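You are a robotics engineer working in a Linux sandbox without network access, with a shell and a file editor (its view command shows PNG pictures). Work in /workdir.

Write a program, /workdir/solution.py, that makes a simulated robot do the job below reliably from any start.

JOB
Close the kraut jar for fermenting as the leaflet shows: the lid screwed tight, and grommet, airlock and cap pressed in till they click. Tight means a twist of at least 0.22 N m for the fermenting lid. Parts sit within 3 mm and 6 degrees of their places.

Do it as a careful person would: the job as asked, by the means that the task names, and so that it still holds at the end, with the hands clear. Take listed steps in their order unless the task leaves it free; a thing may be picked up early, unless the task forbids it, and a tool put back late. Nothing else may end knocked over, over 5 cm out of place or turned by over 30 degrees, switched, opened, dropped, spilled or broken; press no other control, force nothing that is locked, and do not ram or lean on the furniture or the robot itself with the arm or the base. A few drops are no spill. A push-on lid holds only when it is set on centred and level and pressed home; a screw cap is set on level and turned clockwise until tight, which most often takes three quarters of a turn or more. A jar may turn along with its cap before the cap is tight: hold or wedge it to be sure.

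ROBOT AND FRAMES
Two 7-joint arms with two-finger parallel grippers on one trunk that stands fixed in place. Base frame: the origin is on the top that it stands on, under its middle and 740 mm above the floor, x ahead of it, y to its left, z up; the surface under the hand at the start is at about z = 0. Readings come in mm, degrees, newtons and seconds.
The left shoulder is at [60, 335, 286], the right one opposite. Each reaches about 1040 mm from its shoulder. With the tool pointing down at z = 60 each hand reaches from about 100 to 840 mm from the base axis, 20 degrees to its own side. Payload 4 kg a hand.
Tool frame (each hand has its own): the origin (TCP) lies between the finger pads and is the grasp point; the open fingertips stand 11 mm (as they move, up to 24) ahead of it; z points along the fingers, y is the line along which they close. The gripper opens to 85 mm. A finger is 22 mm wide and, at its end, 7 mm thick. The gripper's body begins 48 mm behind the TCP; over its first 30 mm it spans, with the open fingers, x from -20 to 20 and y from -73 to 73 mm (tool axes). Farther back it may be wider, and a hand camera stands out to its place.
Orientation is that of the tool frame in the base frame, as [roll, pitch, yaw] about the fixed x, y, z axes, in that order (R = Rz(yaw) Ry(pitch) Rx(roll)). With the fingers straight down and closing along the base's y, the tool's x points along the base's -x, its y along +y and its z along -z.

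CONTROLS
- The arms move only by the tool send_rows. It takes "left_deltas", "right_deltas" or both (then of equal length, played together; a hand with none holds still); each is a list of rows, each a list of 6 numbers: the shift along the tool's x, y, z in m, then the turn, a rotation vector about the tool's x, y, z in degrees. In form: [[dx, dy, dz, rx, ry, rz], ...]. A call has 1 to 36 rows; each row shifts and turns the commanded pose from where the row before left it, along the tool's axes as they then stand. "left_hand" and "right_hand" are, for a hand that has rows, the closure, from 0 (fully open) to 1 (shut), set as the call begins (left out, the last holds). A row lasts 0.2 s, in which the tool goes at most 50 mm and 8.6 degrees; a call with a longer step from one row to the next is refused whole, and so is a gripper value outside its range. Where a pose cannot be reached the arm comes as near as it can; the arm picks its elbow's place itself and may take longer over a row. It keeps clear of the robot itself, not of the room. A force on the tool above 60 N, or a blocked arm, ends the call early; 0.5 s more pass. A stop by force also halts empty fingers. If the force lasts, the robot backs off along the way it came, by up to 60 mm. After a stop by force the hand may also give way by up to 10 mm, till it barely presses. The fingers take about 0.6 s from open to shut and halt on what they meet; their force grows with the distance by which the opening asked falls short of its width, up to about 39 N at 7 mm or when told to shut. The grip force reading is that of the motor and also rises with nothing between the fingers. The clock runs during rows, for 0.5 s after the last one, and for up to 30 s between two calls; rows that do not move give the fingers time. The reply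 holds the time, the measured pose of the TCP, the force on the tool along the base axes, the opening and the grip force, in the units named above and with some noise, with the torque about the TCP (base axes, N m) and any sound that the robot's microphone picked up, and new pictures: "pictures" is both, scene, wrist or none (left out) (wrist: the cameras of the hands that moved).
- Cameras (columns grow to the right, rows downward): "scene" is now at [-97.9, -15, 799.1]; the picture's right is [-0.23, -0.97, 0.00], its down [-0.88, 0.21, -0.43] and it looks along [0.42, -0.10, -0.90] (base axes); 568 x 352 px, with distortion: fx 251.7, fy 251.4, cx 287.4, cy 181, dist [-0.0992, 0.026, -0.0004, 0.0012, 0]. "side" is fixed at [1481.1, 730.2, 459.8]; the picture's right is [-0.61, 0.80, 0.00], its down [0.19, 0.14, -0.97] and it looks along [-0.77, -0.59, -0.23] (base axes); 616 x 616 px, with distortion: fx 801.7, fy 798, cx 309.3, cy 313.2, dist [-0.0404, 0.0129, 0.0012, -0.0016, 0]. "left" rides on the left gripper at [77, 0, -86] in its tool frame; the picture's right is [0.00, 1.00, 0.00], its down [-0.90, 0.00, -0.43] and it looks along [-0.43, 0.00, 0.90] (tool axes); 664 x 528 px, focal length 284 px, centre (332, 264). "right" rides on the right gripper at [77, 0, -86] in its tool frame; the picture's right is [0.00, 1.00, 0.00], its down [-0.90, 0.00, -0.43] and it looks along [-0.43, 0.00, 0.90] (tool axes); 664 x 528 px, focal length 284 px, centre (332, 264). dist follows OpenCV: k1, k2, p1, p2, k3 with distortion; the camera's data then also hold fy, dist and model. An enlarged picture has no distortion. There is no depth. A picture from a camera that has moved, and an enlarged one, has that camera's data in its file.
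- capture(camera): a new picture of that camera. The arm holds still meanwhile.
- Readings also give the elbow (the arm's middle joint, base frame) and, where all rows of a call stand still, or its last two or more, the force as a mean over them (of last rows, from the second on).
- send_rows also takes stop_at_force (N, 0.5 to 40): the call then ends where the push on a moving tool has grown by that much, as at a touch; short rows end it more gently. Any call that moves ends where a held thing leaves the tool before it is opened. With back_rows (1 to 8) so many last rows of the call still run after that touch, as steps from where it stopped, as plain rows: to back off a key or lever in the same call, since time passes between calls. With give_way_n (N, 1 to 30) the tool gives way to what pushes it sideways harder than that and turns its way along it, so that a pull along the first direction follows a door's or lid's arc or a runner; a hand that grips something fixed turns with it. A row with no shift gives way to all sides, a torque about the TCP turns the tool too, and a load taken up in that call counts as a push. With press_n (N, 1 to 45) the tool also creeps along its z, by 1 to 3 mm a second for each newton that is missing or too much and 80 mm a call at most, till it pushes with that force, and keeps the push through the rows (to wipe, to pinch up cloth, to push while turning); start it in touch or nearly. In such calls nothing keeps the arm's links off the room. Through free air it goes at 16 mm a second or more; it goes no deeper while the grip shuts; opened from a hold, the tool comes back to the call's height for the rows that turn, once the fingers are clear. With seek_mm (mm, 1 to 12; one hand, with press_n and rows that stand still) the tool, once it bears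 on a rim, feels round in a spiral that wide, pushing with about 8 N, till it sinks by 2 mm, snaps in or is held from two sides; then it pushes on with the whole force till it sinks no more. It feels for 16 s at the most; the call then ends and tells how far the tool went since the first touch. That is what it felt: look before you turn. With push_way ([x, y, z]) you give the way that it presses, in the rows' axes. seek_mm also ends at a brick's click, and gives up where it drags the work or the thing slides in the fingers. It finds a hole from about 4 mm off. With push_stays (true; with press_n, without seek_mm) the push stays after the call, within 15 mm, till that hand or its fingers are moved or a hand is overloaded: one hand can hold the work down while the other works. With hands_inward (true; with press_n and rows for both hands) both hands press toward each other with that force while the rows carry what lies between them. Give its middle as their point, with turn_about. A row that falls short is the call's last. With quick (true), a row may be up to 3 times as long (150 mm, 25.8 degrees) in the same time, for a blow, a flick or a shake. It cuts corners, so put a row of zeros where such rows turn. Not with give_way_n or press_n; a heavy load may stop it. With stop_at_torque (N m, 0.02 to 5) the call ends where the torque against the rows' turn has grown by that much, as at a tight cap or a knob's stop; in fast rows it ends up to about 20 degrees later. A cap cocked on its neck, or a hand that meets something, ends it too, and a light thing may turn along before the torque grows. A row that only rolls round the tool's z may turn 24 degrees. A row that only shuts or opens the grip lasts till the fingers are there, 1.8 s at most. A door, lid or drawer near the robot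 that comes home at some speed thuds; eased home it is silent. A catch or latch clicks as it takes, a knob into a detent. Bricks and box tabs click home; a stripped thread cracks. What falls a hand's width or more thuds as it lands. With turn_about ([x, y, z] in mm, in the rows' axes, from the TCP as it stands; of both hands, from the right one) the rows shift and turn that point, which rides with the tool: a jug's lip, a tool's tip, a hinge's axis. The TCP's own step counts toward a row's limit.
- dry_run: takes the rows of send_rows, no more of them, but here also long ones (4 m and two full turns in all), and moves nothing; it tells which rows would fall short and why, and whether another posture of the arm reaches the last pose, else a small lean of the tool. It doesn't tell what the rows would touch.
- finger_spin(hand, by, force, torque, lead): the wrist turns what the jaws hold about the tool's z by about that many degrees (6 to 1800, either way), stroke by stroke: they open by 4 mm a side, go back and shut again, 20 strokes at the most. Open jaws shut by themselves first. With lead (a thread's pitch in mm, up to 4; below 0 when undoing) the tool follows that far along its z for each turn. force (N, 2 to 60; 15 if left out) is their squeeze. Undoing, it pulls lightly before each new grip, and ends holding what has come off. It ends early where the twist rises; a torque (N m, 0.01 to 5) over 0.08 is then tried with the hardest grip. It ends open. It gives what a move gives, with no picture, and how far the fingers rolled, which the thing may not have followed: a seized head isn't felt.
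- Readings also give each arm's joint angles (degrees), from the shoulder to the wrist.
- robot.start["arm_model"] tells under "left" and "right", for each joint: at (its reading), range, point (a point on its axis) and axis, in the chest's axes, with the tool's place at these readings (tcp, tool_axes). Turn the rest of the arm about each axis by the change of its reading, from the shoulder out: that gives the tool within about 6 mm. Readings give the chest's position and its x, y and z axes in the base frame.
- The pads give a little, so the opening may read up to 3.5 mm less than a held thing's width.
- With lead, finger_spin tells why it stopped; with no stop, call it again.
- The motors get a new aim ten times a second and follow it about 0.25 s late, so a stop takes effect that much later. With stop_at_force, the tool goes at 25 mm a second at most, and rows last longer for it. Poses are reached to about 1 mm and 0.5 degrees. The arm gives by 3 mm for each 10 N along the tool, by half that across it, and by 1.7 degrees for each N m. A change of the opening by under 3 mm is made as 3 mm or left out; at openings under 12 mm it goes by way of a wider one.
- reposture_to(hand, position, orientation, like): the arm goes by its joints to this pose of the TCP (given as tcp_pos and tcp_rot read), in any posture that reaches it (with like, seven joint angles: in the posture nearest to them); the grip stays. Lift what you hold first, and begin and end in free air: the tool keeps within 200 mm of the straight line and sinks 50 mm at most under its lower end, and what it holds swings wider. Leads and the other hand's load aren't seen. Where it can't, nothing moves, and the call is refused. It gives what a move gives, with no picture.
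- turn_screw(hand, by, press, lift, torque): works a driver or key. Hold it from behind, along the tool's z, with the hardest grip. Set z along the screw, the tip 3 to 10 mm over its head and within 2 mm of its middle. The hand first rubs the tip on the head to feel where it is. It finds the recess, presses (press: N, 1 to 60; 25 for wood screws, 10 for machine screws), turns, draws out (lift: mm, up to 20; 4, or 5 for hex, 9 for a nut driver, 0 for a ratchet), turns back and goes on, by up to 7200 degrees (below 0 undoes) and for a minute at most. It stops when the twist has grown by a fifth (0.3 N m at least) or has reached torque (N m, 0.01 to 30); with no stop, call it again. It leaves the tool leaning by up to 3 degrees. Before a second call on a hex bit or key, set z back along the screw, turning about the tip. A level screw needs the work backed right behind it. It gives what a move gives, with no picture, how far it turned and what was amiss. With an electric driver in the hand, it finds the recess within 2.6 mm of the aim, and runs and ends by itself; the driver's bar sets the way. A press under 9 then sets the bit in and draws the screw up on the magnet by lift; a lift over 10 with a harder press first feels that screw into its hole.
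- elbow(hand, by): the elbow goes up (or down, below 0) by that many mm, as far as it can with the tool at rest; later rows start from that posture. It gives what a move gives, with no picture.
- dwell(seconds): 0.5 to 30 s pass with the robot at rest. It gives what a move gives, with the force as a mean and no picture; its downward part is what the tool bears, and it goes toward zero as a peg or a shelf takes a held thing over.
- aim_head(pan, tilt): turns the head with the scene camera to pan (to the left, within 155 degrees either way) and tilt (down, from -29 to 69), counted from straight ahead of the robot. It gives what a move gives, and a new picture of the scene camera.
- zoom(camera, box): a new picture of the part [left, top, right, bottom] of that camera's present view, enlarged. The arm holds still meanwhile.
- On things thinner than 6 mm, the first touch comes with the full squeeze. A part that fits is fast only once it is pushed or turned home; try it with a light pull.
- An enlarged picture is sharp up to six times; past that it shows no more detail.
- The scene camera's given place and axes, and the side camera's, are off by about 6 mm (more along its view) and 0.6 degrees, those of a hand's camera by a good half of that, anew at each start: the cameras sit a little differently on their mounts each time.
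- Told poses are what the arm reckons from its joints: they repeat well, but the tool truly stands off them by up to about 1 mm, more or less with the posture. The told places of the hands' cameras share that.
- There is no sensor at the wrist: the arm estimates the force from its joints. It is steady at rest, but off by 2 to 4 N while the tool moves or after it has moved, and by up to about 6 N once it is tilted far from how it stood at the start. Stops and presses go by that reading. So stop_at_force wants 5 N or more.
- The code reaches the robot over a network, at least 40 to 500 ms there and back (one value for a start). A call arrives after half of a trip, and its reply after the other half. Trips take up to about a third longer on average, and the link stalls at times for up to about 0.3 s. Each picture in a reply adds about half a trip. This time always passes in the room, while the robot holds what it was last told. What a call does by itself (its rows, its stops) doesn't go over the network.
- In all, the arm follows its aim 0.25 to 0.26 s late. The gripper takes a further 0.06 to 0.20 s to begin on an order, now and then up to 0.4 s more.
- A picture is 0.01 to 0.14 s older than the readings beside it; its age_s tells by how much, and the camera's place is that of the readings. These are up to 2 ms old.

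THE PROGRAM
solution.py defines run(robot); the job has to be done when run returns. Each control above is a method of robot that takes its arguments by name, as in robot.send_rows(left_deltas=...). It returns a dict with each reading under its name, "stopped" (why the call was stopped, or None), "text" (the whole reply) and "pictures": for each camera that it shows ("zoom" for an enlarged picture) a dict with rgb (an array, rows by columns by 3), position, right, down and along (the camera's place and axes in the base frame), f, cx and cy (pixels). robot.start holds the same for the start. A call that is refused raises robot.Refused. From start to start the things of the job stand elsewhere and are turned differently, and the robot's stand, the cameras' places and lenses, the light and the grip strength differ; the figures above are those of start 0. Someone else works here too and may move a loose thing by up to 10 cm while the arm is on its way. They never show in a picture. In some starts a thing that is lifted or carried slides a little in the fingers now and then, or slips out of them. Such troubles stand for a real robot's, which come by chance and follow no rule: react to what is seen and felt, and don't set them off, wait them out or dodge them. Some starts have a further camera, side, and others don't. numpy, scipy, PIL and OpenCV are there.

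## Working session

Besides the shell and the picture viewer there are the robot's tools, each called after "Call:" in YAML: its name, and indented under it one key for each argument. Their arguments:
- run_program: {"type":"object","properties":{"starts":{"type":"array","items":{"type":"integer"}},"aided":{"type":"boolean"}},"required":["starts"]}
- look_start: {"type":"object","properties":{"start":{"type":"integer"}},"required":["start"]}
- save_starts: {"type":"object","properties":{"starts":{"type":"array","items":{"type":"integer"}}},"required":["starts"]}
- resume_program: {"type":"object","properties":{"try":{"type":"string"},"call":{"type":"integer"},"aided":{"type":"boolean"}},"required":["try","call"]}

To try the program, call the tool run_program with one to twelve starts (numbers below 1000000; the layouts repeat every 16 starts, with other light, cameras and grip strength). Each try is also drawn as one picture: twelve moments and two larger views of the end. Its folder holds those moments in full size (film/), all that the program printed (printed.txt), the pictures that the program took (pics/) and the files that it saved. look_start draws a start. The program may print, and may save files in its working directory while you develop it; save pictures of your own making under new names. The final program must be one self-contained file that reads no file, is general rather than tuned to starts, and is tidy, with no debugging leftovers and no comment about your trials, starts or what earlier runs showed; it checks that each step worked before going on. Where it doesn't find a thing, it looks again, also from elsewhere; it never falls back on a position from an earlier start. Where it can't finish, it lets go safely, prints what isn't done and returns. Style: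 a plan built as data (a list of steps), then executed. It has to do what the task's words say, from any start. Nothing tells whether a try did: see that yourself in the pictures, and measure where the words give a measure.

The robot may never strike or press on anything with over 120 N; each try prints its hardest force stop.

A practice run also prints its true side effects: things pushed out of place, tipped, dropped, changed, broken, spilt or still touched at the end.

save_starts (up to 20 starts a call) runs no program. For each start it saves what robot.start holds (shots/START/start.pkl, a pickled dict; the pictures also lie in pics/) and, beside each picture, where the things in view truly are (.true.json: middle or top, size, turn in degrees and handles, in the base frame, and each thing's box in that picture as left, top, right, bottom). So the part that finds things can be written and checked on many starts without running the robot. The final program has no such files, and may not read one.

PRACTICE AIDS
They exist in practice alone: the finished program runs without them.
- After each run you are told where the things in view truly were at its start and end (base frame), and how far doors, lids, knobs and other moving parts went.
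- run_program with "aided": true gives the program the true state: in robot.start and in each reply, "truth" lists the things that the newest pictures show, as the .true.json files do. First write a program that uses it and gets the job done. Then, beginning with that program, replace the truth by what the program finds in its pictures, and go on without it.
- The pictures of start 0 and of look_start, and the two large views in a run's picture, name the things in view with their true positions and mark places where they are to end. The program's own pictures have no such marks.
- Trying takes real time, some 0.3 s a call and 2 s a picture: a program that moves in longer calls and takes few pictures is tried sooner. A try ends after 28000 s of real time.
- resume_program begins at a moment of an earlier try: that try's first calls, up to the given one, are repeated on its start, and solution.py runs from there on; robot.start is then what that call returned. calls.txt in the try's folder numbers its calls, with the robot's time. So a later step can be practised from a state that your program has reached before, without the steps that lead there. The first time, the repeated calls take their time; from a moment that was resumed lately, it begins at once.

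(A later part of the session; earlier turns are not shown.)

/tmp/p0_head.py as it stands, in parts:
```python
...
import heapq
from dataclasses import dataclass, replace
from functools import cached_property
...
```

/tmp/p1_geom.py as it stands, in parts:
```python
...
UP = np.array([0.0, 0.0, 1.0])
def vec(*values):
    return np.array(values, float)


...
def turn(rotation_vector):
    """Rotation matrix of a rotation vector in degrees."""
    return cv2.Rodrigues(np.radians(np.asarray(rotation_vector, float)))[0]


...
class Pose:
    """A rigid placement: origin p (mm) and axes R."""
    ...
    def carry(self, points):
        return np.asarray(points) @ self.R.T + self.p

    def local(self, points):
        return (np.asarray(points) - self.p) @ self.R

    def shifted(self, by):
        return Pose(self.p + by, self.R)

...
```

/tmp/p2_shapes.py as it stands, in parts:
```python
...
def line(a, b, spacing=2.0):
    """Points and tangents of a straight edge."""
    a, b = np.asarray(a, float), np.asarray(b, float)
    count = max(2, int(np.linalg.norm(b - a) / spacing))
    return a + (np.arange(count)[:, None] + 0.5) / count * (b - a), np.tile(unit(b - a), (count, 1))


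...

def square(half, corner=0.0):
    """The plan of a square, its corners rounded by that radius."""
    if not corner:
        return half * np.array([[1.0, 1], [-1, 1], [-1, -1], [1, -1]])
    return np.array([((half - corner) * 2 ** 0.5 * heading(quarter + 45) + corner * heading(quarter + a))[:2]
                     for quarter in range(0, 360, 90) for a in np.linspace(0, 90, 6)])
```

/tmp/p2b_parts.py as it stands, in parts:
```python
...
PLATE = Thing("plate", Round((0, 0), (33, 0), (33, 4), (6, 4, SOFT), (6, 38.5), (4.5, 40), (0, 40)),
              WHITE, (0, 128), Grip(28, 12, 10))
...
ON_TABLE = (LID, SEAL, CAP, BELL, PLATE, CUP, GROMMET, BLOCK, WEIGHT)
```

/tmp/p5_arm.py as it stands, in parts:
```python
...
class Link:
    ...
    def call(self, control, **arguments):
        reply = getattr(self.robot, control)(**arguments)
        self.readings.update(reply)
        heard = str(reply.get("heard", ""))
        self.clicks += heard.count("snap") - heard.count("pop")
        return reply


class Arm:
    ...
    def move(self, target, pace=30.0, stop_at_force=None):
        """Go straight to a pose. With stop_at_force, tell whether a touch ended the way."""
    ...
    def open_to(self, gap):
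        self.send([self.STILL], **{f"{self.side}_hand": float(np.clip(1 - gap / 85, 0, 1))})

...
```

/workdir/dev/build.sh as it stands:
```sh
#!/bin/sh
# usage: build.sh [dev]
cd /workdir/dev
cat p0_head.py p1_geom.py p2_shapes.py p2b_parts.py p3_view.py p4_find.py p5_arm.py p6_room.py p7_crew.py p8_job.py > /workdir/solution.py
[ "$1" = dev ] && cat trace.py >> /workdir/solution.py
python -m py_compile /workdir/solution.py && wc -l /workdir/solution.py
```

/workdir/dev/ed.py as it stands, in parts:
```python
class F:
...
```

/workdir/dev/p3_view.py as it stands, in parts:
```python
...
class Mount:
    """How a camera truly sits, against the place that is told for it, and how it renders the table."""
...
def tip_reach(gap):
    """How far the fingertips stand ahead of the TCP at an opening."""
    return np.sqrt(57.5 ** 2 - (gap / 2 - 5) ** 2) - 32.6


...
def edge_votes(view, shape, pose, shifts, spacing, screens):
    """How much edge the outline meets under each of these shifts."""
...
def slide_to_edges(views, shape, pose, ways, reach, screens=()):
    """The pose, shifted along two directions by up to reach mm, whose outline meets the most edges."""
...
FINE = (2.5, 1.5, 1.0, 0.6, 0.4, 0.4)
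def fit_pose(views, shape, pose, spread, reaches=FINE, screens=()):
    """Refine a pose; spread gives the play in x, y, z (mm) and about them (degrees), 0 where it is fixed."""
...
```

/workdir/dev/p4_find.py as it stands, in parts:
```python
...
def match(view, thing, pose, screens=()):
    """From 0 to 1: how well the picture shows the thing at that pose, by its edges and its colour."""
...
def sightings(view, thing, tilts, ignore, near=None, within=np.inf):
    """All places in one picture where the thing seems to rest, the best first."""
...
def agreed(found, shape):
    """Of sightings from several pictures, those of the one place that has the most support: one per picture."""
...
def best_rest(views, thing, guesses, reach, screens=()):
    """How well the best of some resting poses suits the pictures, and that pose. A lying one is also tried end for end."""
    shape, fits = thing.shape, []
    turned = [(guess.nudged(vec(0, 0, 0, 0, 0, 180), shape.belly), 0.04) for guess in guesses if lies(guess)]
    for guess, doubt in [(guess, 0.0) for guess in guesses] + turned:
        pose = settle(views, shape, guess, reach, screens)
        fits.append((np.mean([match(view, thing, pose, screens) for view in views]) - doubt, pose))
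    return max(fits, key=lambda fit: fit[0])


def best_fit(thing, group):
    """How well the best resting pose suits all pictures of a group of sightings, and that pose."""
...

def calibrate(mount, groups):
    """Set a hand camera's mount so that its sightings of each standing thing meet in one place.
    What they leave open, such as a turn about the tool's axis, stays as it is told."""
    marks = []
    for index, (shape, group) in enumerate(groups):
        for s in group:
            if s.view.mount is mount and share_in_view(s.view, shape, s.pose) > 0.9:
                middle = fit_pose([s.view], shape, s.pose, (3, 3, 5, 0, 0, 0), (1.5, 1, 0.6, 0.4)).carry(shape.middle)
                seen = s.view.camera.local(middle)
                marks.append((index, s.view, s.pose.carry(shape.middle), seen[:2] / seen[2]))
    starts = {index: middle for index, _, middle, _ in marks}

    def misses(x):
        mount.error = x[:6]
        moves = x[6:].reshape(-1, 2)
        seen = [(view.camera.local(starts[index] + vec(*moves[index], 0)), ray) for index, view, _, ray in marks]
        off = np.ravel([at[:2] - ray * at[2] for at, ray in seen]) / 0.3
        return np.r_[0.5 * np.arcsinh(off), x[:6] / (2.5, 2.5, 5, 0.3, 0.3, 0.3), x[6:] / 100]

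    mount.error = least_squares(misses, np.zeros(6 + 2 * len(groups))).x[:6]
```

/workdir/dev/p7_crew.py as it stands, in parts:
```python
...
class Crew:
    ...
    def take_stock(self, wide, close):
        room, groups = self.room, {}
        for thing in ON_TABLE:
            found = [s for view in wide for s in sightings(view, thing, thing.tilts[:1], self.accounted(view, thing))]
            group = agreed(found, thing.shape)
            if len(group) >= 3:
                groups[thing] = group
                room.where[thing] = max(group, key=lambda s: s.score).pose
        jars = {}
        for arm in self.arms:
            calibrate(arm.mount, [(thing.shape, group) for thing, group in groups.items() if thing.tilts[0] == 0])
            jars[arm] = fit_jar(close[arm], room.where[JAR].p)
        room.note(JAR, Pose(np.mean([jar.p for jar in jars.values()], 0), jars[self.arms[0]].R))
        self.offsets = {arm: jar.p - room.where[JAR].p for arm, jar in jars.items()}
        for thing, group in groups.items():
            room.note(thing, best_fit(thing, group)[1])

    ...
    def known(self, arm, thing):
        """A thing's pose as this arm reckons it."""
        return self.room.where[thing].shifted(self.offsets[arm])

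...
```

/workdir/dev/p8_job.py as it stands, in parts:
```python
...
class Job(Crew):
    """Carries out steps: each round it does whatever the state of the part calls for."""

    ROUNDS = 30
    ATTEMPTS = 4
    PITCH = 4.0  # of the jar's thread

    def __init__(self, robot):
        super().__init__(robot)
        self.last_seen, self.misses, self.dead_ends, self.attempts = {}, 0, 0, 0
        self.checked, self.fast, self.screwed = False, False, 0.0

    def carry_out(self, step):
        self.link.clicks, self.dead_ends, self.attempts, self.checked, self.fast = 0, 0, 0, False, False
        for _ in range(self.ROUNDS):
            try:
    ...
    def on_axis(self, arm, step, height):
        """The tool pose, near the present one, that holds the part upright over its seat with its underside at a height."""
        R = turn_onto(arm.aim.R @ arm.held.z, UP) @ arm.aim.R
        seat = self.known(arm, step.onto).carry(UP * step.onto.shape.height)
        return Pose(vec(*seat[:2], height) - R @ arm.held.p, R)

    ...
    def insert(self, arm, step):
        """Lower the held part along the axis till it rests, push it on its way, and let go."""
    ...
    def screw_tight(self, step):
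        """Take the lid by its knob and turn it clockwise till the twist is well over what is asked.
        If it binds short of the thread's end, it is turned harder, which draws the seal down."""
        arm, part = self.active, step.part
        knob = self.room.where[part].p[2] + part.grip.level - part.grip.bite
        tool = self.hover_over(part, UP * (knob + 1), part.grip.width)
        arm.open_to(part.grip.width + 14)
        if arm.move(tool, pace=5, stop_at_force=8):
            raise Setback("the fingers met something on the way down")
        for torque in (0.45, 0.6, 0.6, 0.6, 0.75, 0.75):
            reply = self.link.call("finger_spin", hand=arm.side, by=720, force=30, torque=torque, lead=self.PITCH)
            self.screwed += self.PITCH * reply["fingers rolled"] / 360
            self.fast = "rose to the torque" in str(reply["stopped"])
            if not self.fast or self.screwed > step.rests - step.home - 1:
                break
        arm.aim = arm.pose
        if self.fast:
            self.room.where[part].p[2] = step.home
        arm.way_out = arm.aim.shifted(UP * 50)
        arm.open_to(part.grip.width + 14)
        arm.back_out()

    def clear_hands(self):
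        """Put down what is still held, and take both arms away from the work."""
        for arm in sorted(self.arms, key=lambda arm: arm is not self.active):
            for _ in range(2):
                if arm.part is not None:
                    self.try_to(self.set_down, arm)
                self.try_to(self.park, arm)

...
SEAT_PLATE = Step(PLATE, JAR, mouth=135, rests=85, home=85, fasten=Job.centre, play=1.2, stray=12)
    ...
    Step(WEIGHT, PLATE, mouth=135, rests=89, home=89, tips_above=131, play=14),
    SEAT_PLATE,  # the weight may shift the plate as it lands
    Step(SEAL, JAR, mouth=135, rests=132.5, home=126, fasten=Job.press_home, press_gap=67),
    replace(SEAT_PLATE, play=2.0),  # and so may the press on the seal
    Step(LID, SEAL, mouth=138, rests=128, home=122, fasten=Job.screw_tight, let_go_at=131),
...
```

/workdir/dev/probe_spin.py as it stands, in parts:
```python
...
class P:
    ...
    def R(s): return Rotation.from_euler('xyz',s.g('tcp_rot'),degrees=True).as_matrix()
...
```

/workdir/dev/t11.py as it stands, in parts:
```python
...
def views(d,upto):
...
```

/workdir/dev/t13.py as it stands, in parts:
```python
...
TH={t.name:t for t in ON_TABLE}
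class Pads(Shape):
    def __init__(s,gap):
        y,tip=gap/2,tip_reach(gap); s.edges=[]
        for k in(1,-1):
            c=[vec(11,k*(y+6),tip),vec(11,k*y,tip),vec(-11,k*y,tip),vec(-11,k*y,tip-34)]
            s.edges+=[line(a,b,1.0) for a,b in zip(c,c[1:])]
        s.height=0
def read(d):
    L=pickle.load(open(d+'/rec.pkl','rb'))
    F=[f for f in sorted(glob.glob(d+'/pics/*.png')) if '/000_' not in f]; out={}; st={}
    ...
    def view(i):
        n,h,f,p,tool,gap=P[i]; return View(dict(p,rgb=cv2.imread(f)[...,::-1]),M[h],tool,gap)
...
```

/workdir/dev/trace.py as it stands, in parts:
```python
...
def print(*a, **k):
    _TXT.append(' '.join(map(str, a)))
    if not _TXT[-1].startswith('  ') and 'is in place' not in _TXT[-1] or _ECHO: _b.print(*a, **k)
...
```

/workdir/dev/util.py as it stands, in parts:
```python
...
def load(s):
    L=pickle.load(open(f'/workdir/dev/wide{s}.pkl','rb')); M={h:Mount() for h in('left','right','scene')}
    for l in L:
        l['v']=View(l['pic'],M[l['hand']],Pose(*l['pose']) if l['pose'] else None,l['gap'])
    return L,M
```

```bash
cd /workdir
cat > dev/t16.py <<'EOF'
import sys,re,pickle,glob,numpy as np
from scipy.spatial.transform import Rotation
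np.set_printoptions(precision=1,suppress=True,linewidth=170)
S=[];H=[]
for d in [d for a in sys.argv[1:] for d in sorted(glob.glob('/workdir/runs/%s*'%a))]:
    T=open(d+'/trace.txt').read(); L=pickle.load(open(d+'/rec.pkl','rb'))
    a=int(re.findall(r'#(\d+) t\d+ grip cap',T)[-1]); b=min(int(i) for i in re.findall(r'#(\d+) t\d+ inspect cap',T) if int(i)>a)
    out=[]
    for i in range(a,b):
        n,k,r=L[i]
        if n=='send_rows' and k.get('stop_at_force')==6:
            h='left' if 'left_deltas' in k else 'right'; R=Rotation.from_euler('xyz',r[h+'_tcp_rot'],degrees=True).as_matrix()
            j=i
            while 'press_n' in L[j+1][1]: j+=1
            p0,p1,p2=[np.array(L[x][2][h+'_tcp_pos']) for x in(i-1,i,j)]
            out.append((p0,p1,p2,R,np.array(L[j][2][h+'_wrist_force'])))
    end=out[-1][2]
    print(d[-7:],h[0],'lean %.0f'%np.degrees(np.arccos(-R[2,2])),*['[%s dz %.1f]'%((R.T@((p0-end)*[1,1,0]))[:2],p1[2]-end[2]) for p0,p1,p2,R,F in out])
    S.append((R.T@((out[0][0]-end)*[1,1,0]))[:2])
    H+=[(R.T@((o[0]-end)*[1,1,0]))[:2] for o in out[:-1]]
np.set_printoptions(precision=2); print('first aim minus seated: mean',np.mean(S,0),'sd',np.std(S,0),'hits',np.mean(H,0),np.std(H,0),len(H))
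EOF
python dev/t16.py 047 048 058
```

```text
tart121 l lean 15 [[ 0.2 -0.2] dz 0.0]
tart122 l lean 0 [[-0.3 -0. ] dz 0.0]
tart123 r lean 0 [[ 0.6 -0.1] dz 7.8] [[ 0.4 -0.9] dz 7.9] [[ 0.6 -0.1] dz 7.9]
tart124 r lean 0 [[0.4 0.2] dz 0.0]
tart125 r lean 15 [[ 1.  -0.3] dz 8.2] [[-0.  -0.1] dz 0.0]
tart126 l lean 15 [[ 0.1 -0.1] dz 0.0]
tart127 r lean 0 [[-0.5  0.2] dz 0.0]
tart128 r lean 0 [[0.7 0.4] dz 7.1] [[0.4 0.2] dz 0.0]
tart129 r lean 0 [[-0.2 -0.5] dz 5.0] [[ 0.8 -0.3] dz 5.8] [[ 1.  -0.7] dz 4.5]
start98 r lean 0 [[-0.1 -0. ] dz 0.0]
tart130 r lean 0 [[-0.1  0.3] dz 0.0]
tart131 r lean 0 [[-0.1  0.2] dz 0.0]
tart132 r lean 15 [[ 0.1 -0.1] dz 0.0]
tart133 l lean 0 [[ 1.5 -0.4] dz 8.0] [[ 0.4 -0.3] dz 7.7] [[ 0.3 -0.2] dz 8.1]
tart134 r lean 0 [[ 0.1 -0.1] dz 0.0]
tart135 l lean 0 [[ 0.6 -0.2] dz 12.1] [[-0.  -0.2] dz 11.7] [[1.1 0.5] dz 8.5] [[ 1.  -0.5] dz 0.0]
tart136 l lean 0 [[-0.3 -0.3] dz 7.9] [[ 0.3 -0.8] dz 7.5] [[0.5 0.4] dz 8.4]
tart137 l lean 15 [[-0.8 -0.3] dz 0.0]
tart138 l lean 0 [[0.1 0.1] dz 0.0]
tart139 r lean 0 [[0.7 0.5] dz 8.1] [[ 0.4 -0.6] dz 0.0]
tart140 r lean 0 [[-0.  -0.4] dz 0.0]
tart141 r lean 15 [[-0.1  0.1] dz 0.0]
tart136 l lean 15 [[ 0.  -0.1] dz 6.9] [[0.3 0.1] dz 0.0]
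tart142 l lean 13 [[-0.2 -0.4] dz 0.0]
tart143 r lean 0 [[-0.1  0.1] dz 0.0]
tart144 r lean 0 [[ 0.8 -0.1] dz 6.9] [[0.3 0.6] dz 7.0] [[ 0.8 -0.8] dz 6.7]
tart145 r lean 0 [[ 0.6 -0.7] dz 7.4] [[0.6 0.1] dz 7.4] [[-0.   0.1] dz 0.0]
tart146 r lean 1 [[-0.4  0.2] dz 0.0]
tart147 r lean 0 [[ 0.1 -0.6] dz 8.2] [[ 1.3 -0.7] dz 8.2] [[ 0.1 -0.6] dz 8.1] [[0.4 0. ] dz 8.0]
tart148 l lean 0 [[0.9 0.2] dz 8.1] [[0.2 0.2] dz 7.1] [[0.1 0.2] dz 0.0]
tart149 l lean 0 [[1.4 0.5] dz 7.6] [[-0.4 -0.1] dz 6.8] [[0.4 0.2] dz 6.6]
tart150 r lean 0 [[-0.2 -0.1] dz 0.0]
tart151 l lean 0 [[-0.6  0.4] dz 7.8] [[ 0.3 -0.1] dz 8.1] [[ 0.4 -0.1] dz 8.4]
tart152 l lean 15 [[0.6 0.6] dz 0.0]
first aim minus seated: mean [ 0.2  -0.05] sd [0.54 0.3 ] hits [ 0.47 -0.17] [0.53 0.41] 28
```

```bash
cd /workdir && cat dev/p0_head.py; cat dev/ed.py; python - <<'EOF'
import re
def sub(f,a,b):
    s=open(f).read(); assert s.count(a)==1,(f,a,s.count(a)); open(f,'w').write(s.replace(a,b))
sub('dev/p2_shapes.py','''def square(half, corner=0.0):''','''class Pads(Shape):
    """The edges by which a hand's camera sees its own finger pads against the table, in the tool frame."""

    def __init__(self, gap, tip):
        corners = np.array([(11, gap / 2 + 6, tip), (11, gap / 2, tip), (-11, gap / 2, tip), (-11, gap / 2, tip - 34)])
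        self.edges = [line(a * [1, side, 1], b * [1, side, 1], 1.0) for side in (1, -1) for a, b in zip(corners, corners[1:])]


def square(half, corner=0.0):''')
sub('dev/p4_find.py','''def calibrate(mount, groups):''','''def sight_fingers(view):
    """Where a hand's camera truly sees the point between its open fingers, in its own frame."""
    bare, pads, camera = copy(view), Pads(view.gap, tip_reach(view.gap)), view.camera
    bare.tool = None
    guesses = [slide_to_edges([bare], pads, view.tool.shifted(camera.z * depth), camera.R.T[:2], 10)
               for depth in range(-18, 19, 3)]
    pose = max(guesses, key=lambda guess: edge_votes(bare, pads, guess, np.zeros((1, 3)), 0.7, ())[0])
    return camera.local(fit_pose([bare], pads, pose, (3, 3, 3, 0.5, 0.5, 0.5)).p)


def calibrate_by_fingers(mount, views):
    """Shift a hand camera's mount so that the fingers are where its pictures show them."""
    shifts = [view.told.local(view.tool.p) - sight_fingers(view) for view in views if view.mount is mount]
    mount.error = np.r_[np.median(shifts or [np.zeros(3)], 0), 0, 0, 0]


def calibrate(mount, groups):''')
sub('dev/p0_head.py','from dataclasses import','from copy import copy\nfrom dataclasses import')
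EOF
cat > dev/t17.py <<'EOF'
"""t17.py RUNS : old bundle vs pads-initialised bundle, from pictures + json"""
import sys; A=sys.argv[1:]; sys.argv=['','061_start170']; __name__='x'
exec(open('/workdir/dev/t11.py').read())
def bundle(wide,M):
    groups={}
    for thing in ON_TABLE:
        if thing.tilts[0]: continue
        g=agreed([s for v in wide for s in sightings(v,thing,(0,),np.zeros(v.rgb.shape[:2],bool))],thing.shape)
        if len(g)>=3: groups[thing]=g
    for m in M: calibrate(m,[(t.shape,g) for t,g in groups.items()])
    return sum(map(len,groups.values()))
def one(d):
    global M
    M={h:Mount() for h in('left','right')}
    V=list(views(d,85)); z=[n for n,c,v in V if c=='zoom'][5]; s0=min(int(f.split('/')[-1][:3]) for f in glob.glob(d+'/pics/*_scene.png') if '/000' not in f)
    wide=[v for n,c,v in V if s0<n<=z and c!='zoom']; ms=list(M.values())
    n0=bundle(wide,ms); old=[m.error.copy() for m in ms]
    for m in ms: m.error=np.zeros(6)
    t=time.process_time()
    for m in ms: calibrate_by_fingers(m,wide)
    t=time.process_time()-t; pads=[m.error.copy() for m in ms]
    n1=bundle(wide,ms); new=[m.error.copy() for m in ms]
    tcp=wide[0].told.local(wide[0].tool.p)
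    at=lambda e:Pose(e[:3],turn(e[3:])).local(tcp)
    R=[(at(p)-at(o),at(p)-at(n)) for p,o,n in zip(pads,old,new)]
    print(d[-3:],n0,n1,'%.1fs'%t,*['%s -> %s |'%r for r in R],flush=True); return R
cv2.setNumThreads(1)
R=[r for a in A for d in sorted(glob.glob('/workdir/runs/%s*'%a)) for r in one(d)]
print('mean',np.mean(R,0),'\nsd',np.std(R,0))
EOF
(OMP_NUM_THREADS=1 python dev/t17.py 060 > /tmp/a.txt 2>&1 &) ; OMP_NUM_THREADS=1 timeout 560 python dev/t17.py 061; sleep 15; cat /tmp/a.txt
```

```text
"""Close the kraut jar: plate, weight, seal, lid, grommet, airlock cup, bell and cap, in the leaflet's order.

Lengths are in mm, angles in degrees and forces in N. Things are found by colour and measured by fitting their
outlines to the edges in the pictures. The list PLAN near the end holds the steps that run() carries out.
"""

import heapq
from dataclasses import dataclass, replace
from functools import cached_property
from itertools import product
from typing import Callable

import cv2
import numpy as np
from scipy.optimize import least_squares
from scipy.spatial.transform import Rotation

class F:
    def __init__(s,f): s.f='/workdir/dev/'+f; s.s=open(s.f).read()
    def __call__(s,a,b):
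        assert s.s.count(a)==1,(s.s.count(a),a)
        s.s=s.s.replace(a,b); open(s.f,'w').write(s.s)
165 91 91 2.9s [-0.   -0.88 -0.15] -> [-0.01 -0.87 -0.15] | [-0.   -0.35 -1.48] -> [-0.06 -0.39 -1.36] |
166 87 86 3.1s [ 0.25 -0.93 -0.71] -> [ 0.23 -0.96 -0.43] | [ 0.43 -1.23  0.09] -> [ 0.29 -1.14 -0.13] |
167 96 98 2.8s [ 0.17 -0.65 -1.19] -> [ 0.15 -0.71 -1.08] | [ 0.23 -0.12 -1.08] -> [ 0.13 -0.04 -0.67] |
168 95 96 2.6s [-0.08 -0.33 -0.57] -> [-0.08 -0.34 -0.55] | [-0.18 -0.72  0.21] -> [-0.19 -0.88 -0.88] |
169 87 89 2.6s [-0.23 -0.35 -0.37] -> [-0.23 -0.48  0.51] | [-0.03 -0.61 -1.03] -> [-0.13 -0.62 -0.66] |
170 85 92 2.6s [-1.48 -0.9  -1.36] -> [-0.53 -0.68 -2.07] | [ 0.18  0.1  -0.78] -> [ 0.09  0.03 -0.74] |
171 89 89 2.5s [-0.14 -0.54 -1.76] -> [-0.14 -0.52 -1.72] | [-0.14 -0.5  -0.9 ] -> [-0.13 -0.5  -0.89] |
172 96 99 2.7s [ 0.19 -0.89 -0.91] -> [ 0.07 -0.84 -0.94] | [-0.29 -0.62 -0.63] -> [-0.12 -0.72 -0.39] |
173 95 95 2.8s [ 0.08 -0.61 -1.54] -> [ 0.05 -0.46 -1.75] | [-0.33 -0.88 -1.05] -> [-0.19 -0.82 -0.66] |
174 81 81 2.9s [ 0.27 -0.87  0.7 ] -> [ 0.29 -0.86  0.68] | [ 0.11 -0.71 -0.23] -> [ 0.18 -0.92  0.09] |
153 89 89 2.8s [ 0.04 -0.63 -1.24] -> [ 0.04 -0.64 -1.2 ] | [-0.12 -0.43  0.04] -> [-0.16 -0.35  0.06] |
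154 93 92 2.6s [ 0.   -0.8  -0.64] -> [ 0.08 -0.82 -0.75] | [-0.29 -0.79 -0.78] -> [-0.17 -0.73 -0.6 ] |
155 92 93 2.8s [ 0.14 -0.86 -0.43] -> [ 0.15 -0.87 -0.44] | [-0.23 -0.76  0.31] -> [-0.23 -0.76  0.32] |
156 97 96 2.4s [-0.07 -0.41 -0.75] -> [-0.02 -0.53 -0.55] | [ 0.01 -0.77  0.05] -> [ 0.02 -0.78  0.07] |
157 97 97 2.4s [-0.16 -0.58 -0.78] -> [-0.07 -0.81 -0.65] | [ 0.2  -0.76  0.01] -> [ 0.22 -0.76  0.18] |
158 82 83 2.6s [-0.14 -0.67 -0.43] -> [-0.16 -0.61 -0.4 ] | [ 0.13 -0.65 -0.94] -> [ 0.17 -0.88 -0.29] |
159 82 83 2.5s [ 0.3  -0.31 -0.79] -> [ 0.27 -0.32 -0.75] | [-0.11 -0.68 -0.54] -> [-0.11 -0.69 -0.51] |
160 92 92 2.7s [-0.08 -0.5  -0.59] -> [-0.11 -0.49 -0.67] | [ 0.28 -0.31 -1.13] -> [ 0.17 -0.24 -1.27] |
161 97 99 2.7s [-0.32 -0.83 -2.99] -> [-0.31 -0.71 -3.43] | [-0.14 -0.68 -0.43] -> [-0.08 -0.7  -0.41] |
162 88 86 3.1s [ 0.17 -0.58  0.27] -> [ 0.21 -0.54  0.3 ] | [ 0.24 -0.27 -1.68] -> [ 0.3  -0.35 -1.41] |
163 93 95 2.9s [-0.35 -1.    1.  ] -> [-0.25 -1.    1.07] | [ 0.03 -1.71  0.66] -> [-0.11 -1.73  0.72] |
```

```bash
cd /workdir; python - <<'EOF'
import pickle,glob
for d in sorted(glob.glob('/workdir/runs/058*')+glob.glob('/workdir/runs/048*')):
    L=pickle.load(open(d+'/rec.pkl','rb'))
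    i=[i for i,l in enumerate(L) if l[0]=='finger_spin'][0]; h=L[i][1]['hand']; a,b=L[i-1][2],L[i][2]
    f=lambda r:'yaw %4.0f q1 %4.0f q7 %4.0f elb %s'%(r[h+'_tcp_rot'][2],r[h+'_joint angles'][0],r[h+'_joint angles'][6],[round(x) for x in r[h+'_elbow']])
    print(d[-3:],i,h[0],f(a),'->',f(b),b['fingers rolled'],b['strokes'])
EOF
```

```text
130 185 r yaw   30 q1   33 q7   -2 elb [198, -247, 675] -> yaw -106 q1   69 q7 -112 elb [142, -137, 651] 542.0 5
131 292 r yaw   45 q1   47 q7   -2 elb [169, -220, 677] -> yaw  -90 q1   80 q7 -112 elb [100, -137, 658] 542.0 5
132 172 r yaw   30 q1   35 q7   -5 elb [229, -220, 655] -> yaw -103 q1   64 q7 -115 elb [172, -119, 632] 532.0 5
133 171 l yaw  -45 q1   41 q7    2 elb [241, 180, 635] -> yaw -180 q1   19 q7  115 elb [317, 249, 609] 522.0 5
134 202 r yaw   45 q1   40 q7    5 elb [236, -190, 641] -> yaw  -90 q1   59 q7 -114 elb [190, -126, 630] 532.0 5
135 193 r yaw   45 q1   40 q7    5 elb [236, -191, 642] -> yaw  -93 q1   59 q7 -117 elb [189, -124, 629] 532.0 5
136 196 r yaw   45 q1   39 q7    5 elb [199, -225, 669] -> yaw -100 q1   69 q7 -118 elb [141, -143, 654] 362.0 4
137 215 l yaw  -45 q1   42 q7    4 elb [239, 177, 634] -> yaw  179 q1   19 q7  117 elb [317, 247, 608] 522.0 5
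138 217 r yaw   45 q1   40 q7    5 elb [236, -191, 642] -> yaw  -89 q1   59 q7 -113 elb [190, -126, 630] 532.0 5
139 192 l yaw  -45 q1   42 q7    3 elb [237, 177, 636] -> yaw -178 q1   20 q7  115 elb [317, 246, 608] 521.0 5
140 181 r yaw   45 q1   40 q7    4 elb [237, -190, 641] -> yaw  -90 q1   59 q7 -114 elb [190, -128, 631] 532.0 5
141 183 r yaw   45 q1   40 q7    4 elb [237, -190, 641] -> yaw  -89 q1   58 q7 -113 elb [192, -129, 631] 532.0 5
136 174 r yaw   45 q1   39 q7    6 elb [198, -226, 670] -> yaw  -91 q1   66 q7 -110 elb [146, -150, 656] 542.0 5
142 184 r yaw   45 q1   39 q7    6 elb [197, -226, 670] -> yaw  -89 q1   66 q7 -108 elb [146, -150, 656] 542.0 5
143 209 l yaw  -45 q1   50 q7   -5 elb [217, 154, 634] -> yaw  180 q1   27 q7  108 elb [303, 213, 609] 532.0 5
144 174 r yaw   45 q1   39 q7    5 elb [198, -226, 670] -> yaw  -94 q1   67 q7 -112 elb [144, -147, 655] 542.0 5
145 169 l yaw  -45 q1   49 q7   -5 elb [217, 155, 635] -> yaw  179 q1   27 q7  110 elb [306, 214, 607] 532.0 5
146 190 r yaw   30 q1   33 q7   -2 elb [198, -246, 674] -> yaw -109 q1   68 q7 -114 elb [146, -138, 650] 548.0 5
147 182 r yaw   45 q1   46 q7   -2 elb [172, -220, 676] -> yaw  -91 q1   81 q7 -112 elb [98, -137, 658] 542.0 5
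148 228 r yaw   30 q1   35 q7   -6 elb [229, -218, 655] -> yaw -105 q1   64 q7 -116 elb [169, -118, 633] 532.0 5
149 182 l yaw  -45 q1   42 q7    4 elb [239, 179, 635] -> yaw  176 q1   19 q7  119 elb [319, 249, 608] 528.0 5
150 170 r yaw   45 q1   39 q7    4 elb [236, -193, 642] -> yaw  -94 q1   59 q7 -118 elb [189, -125, 630] 539.0 5
151 170 r yaw   45 q1   40 q7    5 elb [235, -190, 642] -> yaw  -88 q1   59 q7 -113 elb [190, -127, 631] 532.0 5
152 210 r yaw   45 q1   39 q7    6 elb [198, -226, 670] -> yaw  -90 q1   67 q7 -109 elb [145, -150, 656] 542.0 5
```

```bash
cd /workdir && python - <<'EOF'
import sys; sys.path.insert(0,'dev')
from ed import F
f=F('p4_find.py')
f('''    What they leave open, such as a turn about the tool's axis, stays as it is told."""
    marks = []
''','''    What they leave open, such as a turn about the tool's axis, stays as it was."""
    marks, before = [], mount.error
''')
f('''x[:6] / (2.5, 2.5, 5, 0.3, 0.3, 0.3), x[6:] / 100]''','''(x[:6] - before) / (2, 2, 3, 0.3, 0.3, 0.3), x[6:] / 100]''')
f('''least_squares(misses, np.zeros(6 + 2 * len(groups))).x[:6]''','''least_squares(misses, np.r_[before, np.zeros(2 * len(groups))]).x[:6]''')
f('''    """How well the best of some resting poses suits the pictures, and that pose. A lying one is also tried end for end."""
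''','''    """How well the best of some resting poses suits the pictures, and that pose. A lying one is also tried end for end.
    No two pictures quite agree, so each may shift it a little before it is judged."""
''')
f('''        fits.append((np.mean([match(view, thing, pose, screens) for view in views]) - doubt, pose))
''','''        own = [fit_pose([view], shape, pose, (1, 1, 0, 0, 0, 0), FINE[1:], screens) for view in views]
        fits.append((np.mean([match(view, thing, seen, screens) for view, seen in zip(views, own)]) - doubt, pose))
''')
f=F('p7_crew.py')
f('''        room, groups = self.room, {}
        for thing in ON_TABLE:
''','''        room, groups = self.room, {}
        for arm in self.arms:
            calibrate_by_fingers(arm.mount, wide)
        for thing in ON_TABLE:
''')
f=F('p8_job.py')
f('''    PITCH = 4.0  # of the jar's thread
''','''    PITCH = 4.0                     # of the jar's thread
    DITHER = (0.0, -0.6, -0.3, 0.5)  # how far beside the axis a part is aimed, try by try, once it has stood on a rim
''')
f('''        seat = self.known(arm, step.onto).carry(UP * step.onto.shape.height)
''','''        seat = self.known(arm, step.onto).carry(UP * step.onto.shape.height) + R[:, 0] * self.DITHER[self.misses % 4]
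''')
f('''        for torque in (0.45, 0.6, 0.6, 0.6, 0.75, 0.75):
            reply = self.link.call("finger_spin", hand=arm.side, by=720, force=30, torque=torque, lead=self.PITCH)
            self.screwed += self.PITCH * reply["fingers rolled"] / 360
            self.fast = "rose to the torque" in str(reply["stopped"])
            if not self.fast or self.screwed > step.rests - step.home - 1:
                break
        arm.aim = arm.pose
        if self.fast:
''','''        self.spin(arm, 90, 0.45)
        for torque in (0.45, 0.6, 0.6, 0.6, 0.75, 0.75):
            self.fast = self.spin(arm, 720, torque)
            if not self.fast or self.screwed > step.rests - step.home - 1:
                break
        if self.fast:
''')
f('''    def clear_hands(self):
''','''    def spin(self, arm, by, torque):
        """Turn the lid, and tell whether the twist rose to the torque. The hand first follows its fingers onto
        the knob's middle, as each grip from beside it would jolt the jar and shift the plate inside."""
        before, across = arm.pose.p, arm.pose.R[:, 1]
        arm.open_to(0)
        arm.move(arm.aim.shifted(across * (across @ (arm.pose.p - before))))
        reply = self.link.call("finger_spin", hand=arm.side, by=by, force=30, torque=torque, lead=self.PITCH)
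        arm.aim = arm.pose
        self.screwed += self.PITCH * reply["fingers rolled"] / 360
        return "rose to the torque" in str(reply["stopped"])

    def clear_hands(self):
''')
f('''    SEAT_PLATE,  # the weight may shift the plate as it lands
''','''    replace(SEAT_PLATE, play=0.8),  # the weight may shift the plate as it lands
''')
f('''replace(SEAT_PLATE, play=2.0)''','''replace(SEAT_PLATE, play=1.6)''')
EOF
grep -n "YAWS =" -A1 dev/*.py | head; sed -i 's/    PITCH = 4.0                     # of/    PITCH = 4.0                      # of/' dev/p8_job.py; sh dev/build.sh dev; OMP_NUM_THREADS=1 python - <<'EOF'
import sys; sys.argv=['','061_start170']; __name__='x'
exec(open('/workdir/dev/t11.py').read())
M['left'].error=vec(0.05,1.13,-8.25,-0.19,-0.05,-0.02)
V=list(views(d,118))
for ns in((83,86,89),(98,100,103),(112,114,117)):
    vs=[v for n,c,v in V if n in ns]
    found=[s for v in vs for s in sightings(v,PLATE,PLATE.tilts,np.zeros(v.rgb.shape[:2],bool),near=vec(650,67,20),within=40)]
    s,p=best_fit(PLATE,found); print(ns,len(found),'%.2f'%s,p.p,p.z)
EOF
```

```text
dev/p6_room.py:211:YAWS = range(0, 360, 15)
dev/p6_room.py-212-HOVER = 85.0
2041 /workdir/solution.py
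(83, 86, 89) 3 0.72 [652.13  68.42   0.  ] [0. 0. 1.]
(98, 100, 103) 3 0.72 [651.84  68.53   0.  ] [0. 0. 1.]
(112, 114, 117) 3 0.74 [652.19  68.52   0.  ] [0. 0. 1.]
```

```bash
cd /workdir && python - <<'EOF'
import sys; sys.path.insert(0,'dev')
from ed import F
f=F('p8_job.py')
f('''        before, across = arm.pose.p, arm.pose.R[:, 1]
        arm.open_to(0)
        arm.move(arm.aim.shifted(across * (across @ (arm.pose.p - before))))
''','''        arm.open_to(0)
        across = arm.aim.R[:, 1]
        arm.move(arm.aim.shifted(across * (across @ (arm.pose.p - arm.aim.p))))
''')
EOF
sh dev/build.sh dev
```

```text
2041 /workdir/solution.py
```

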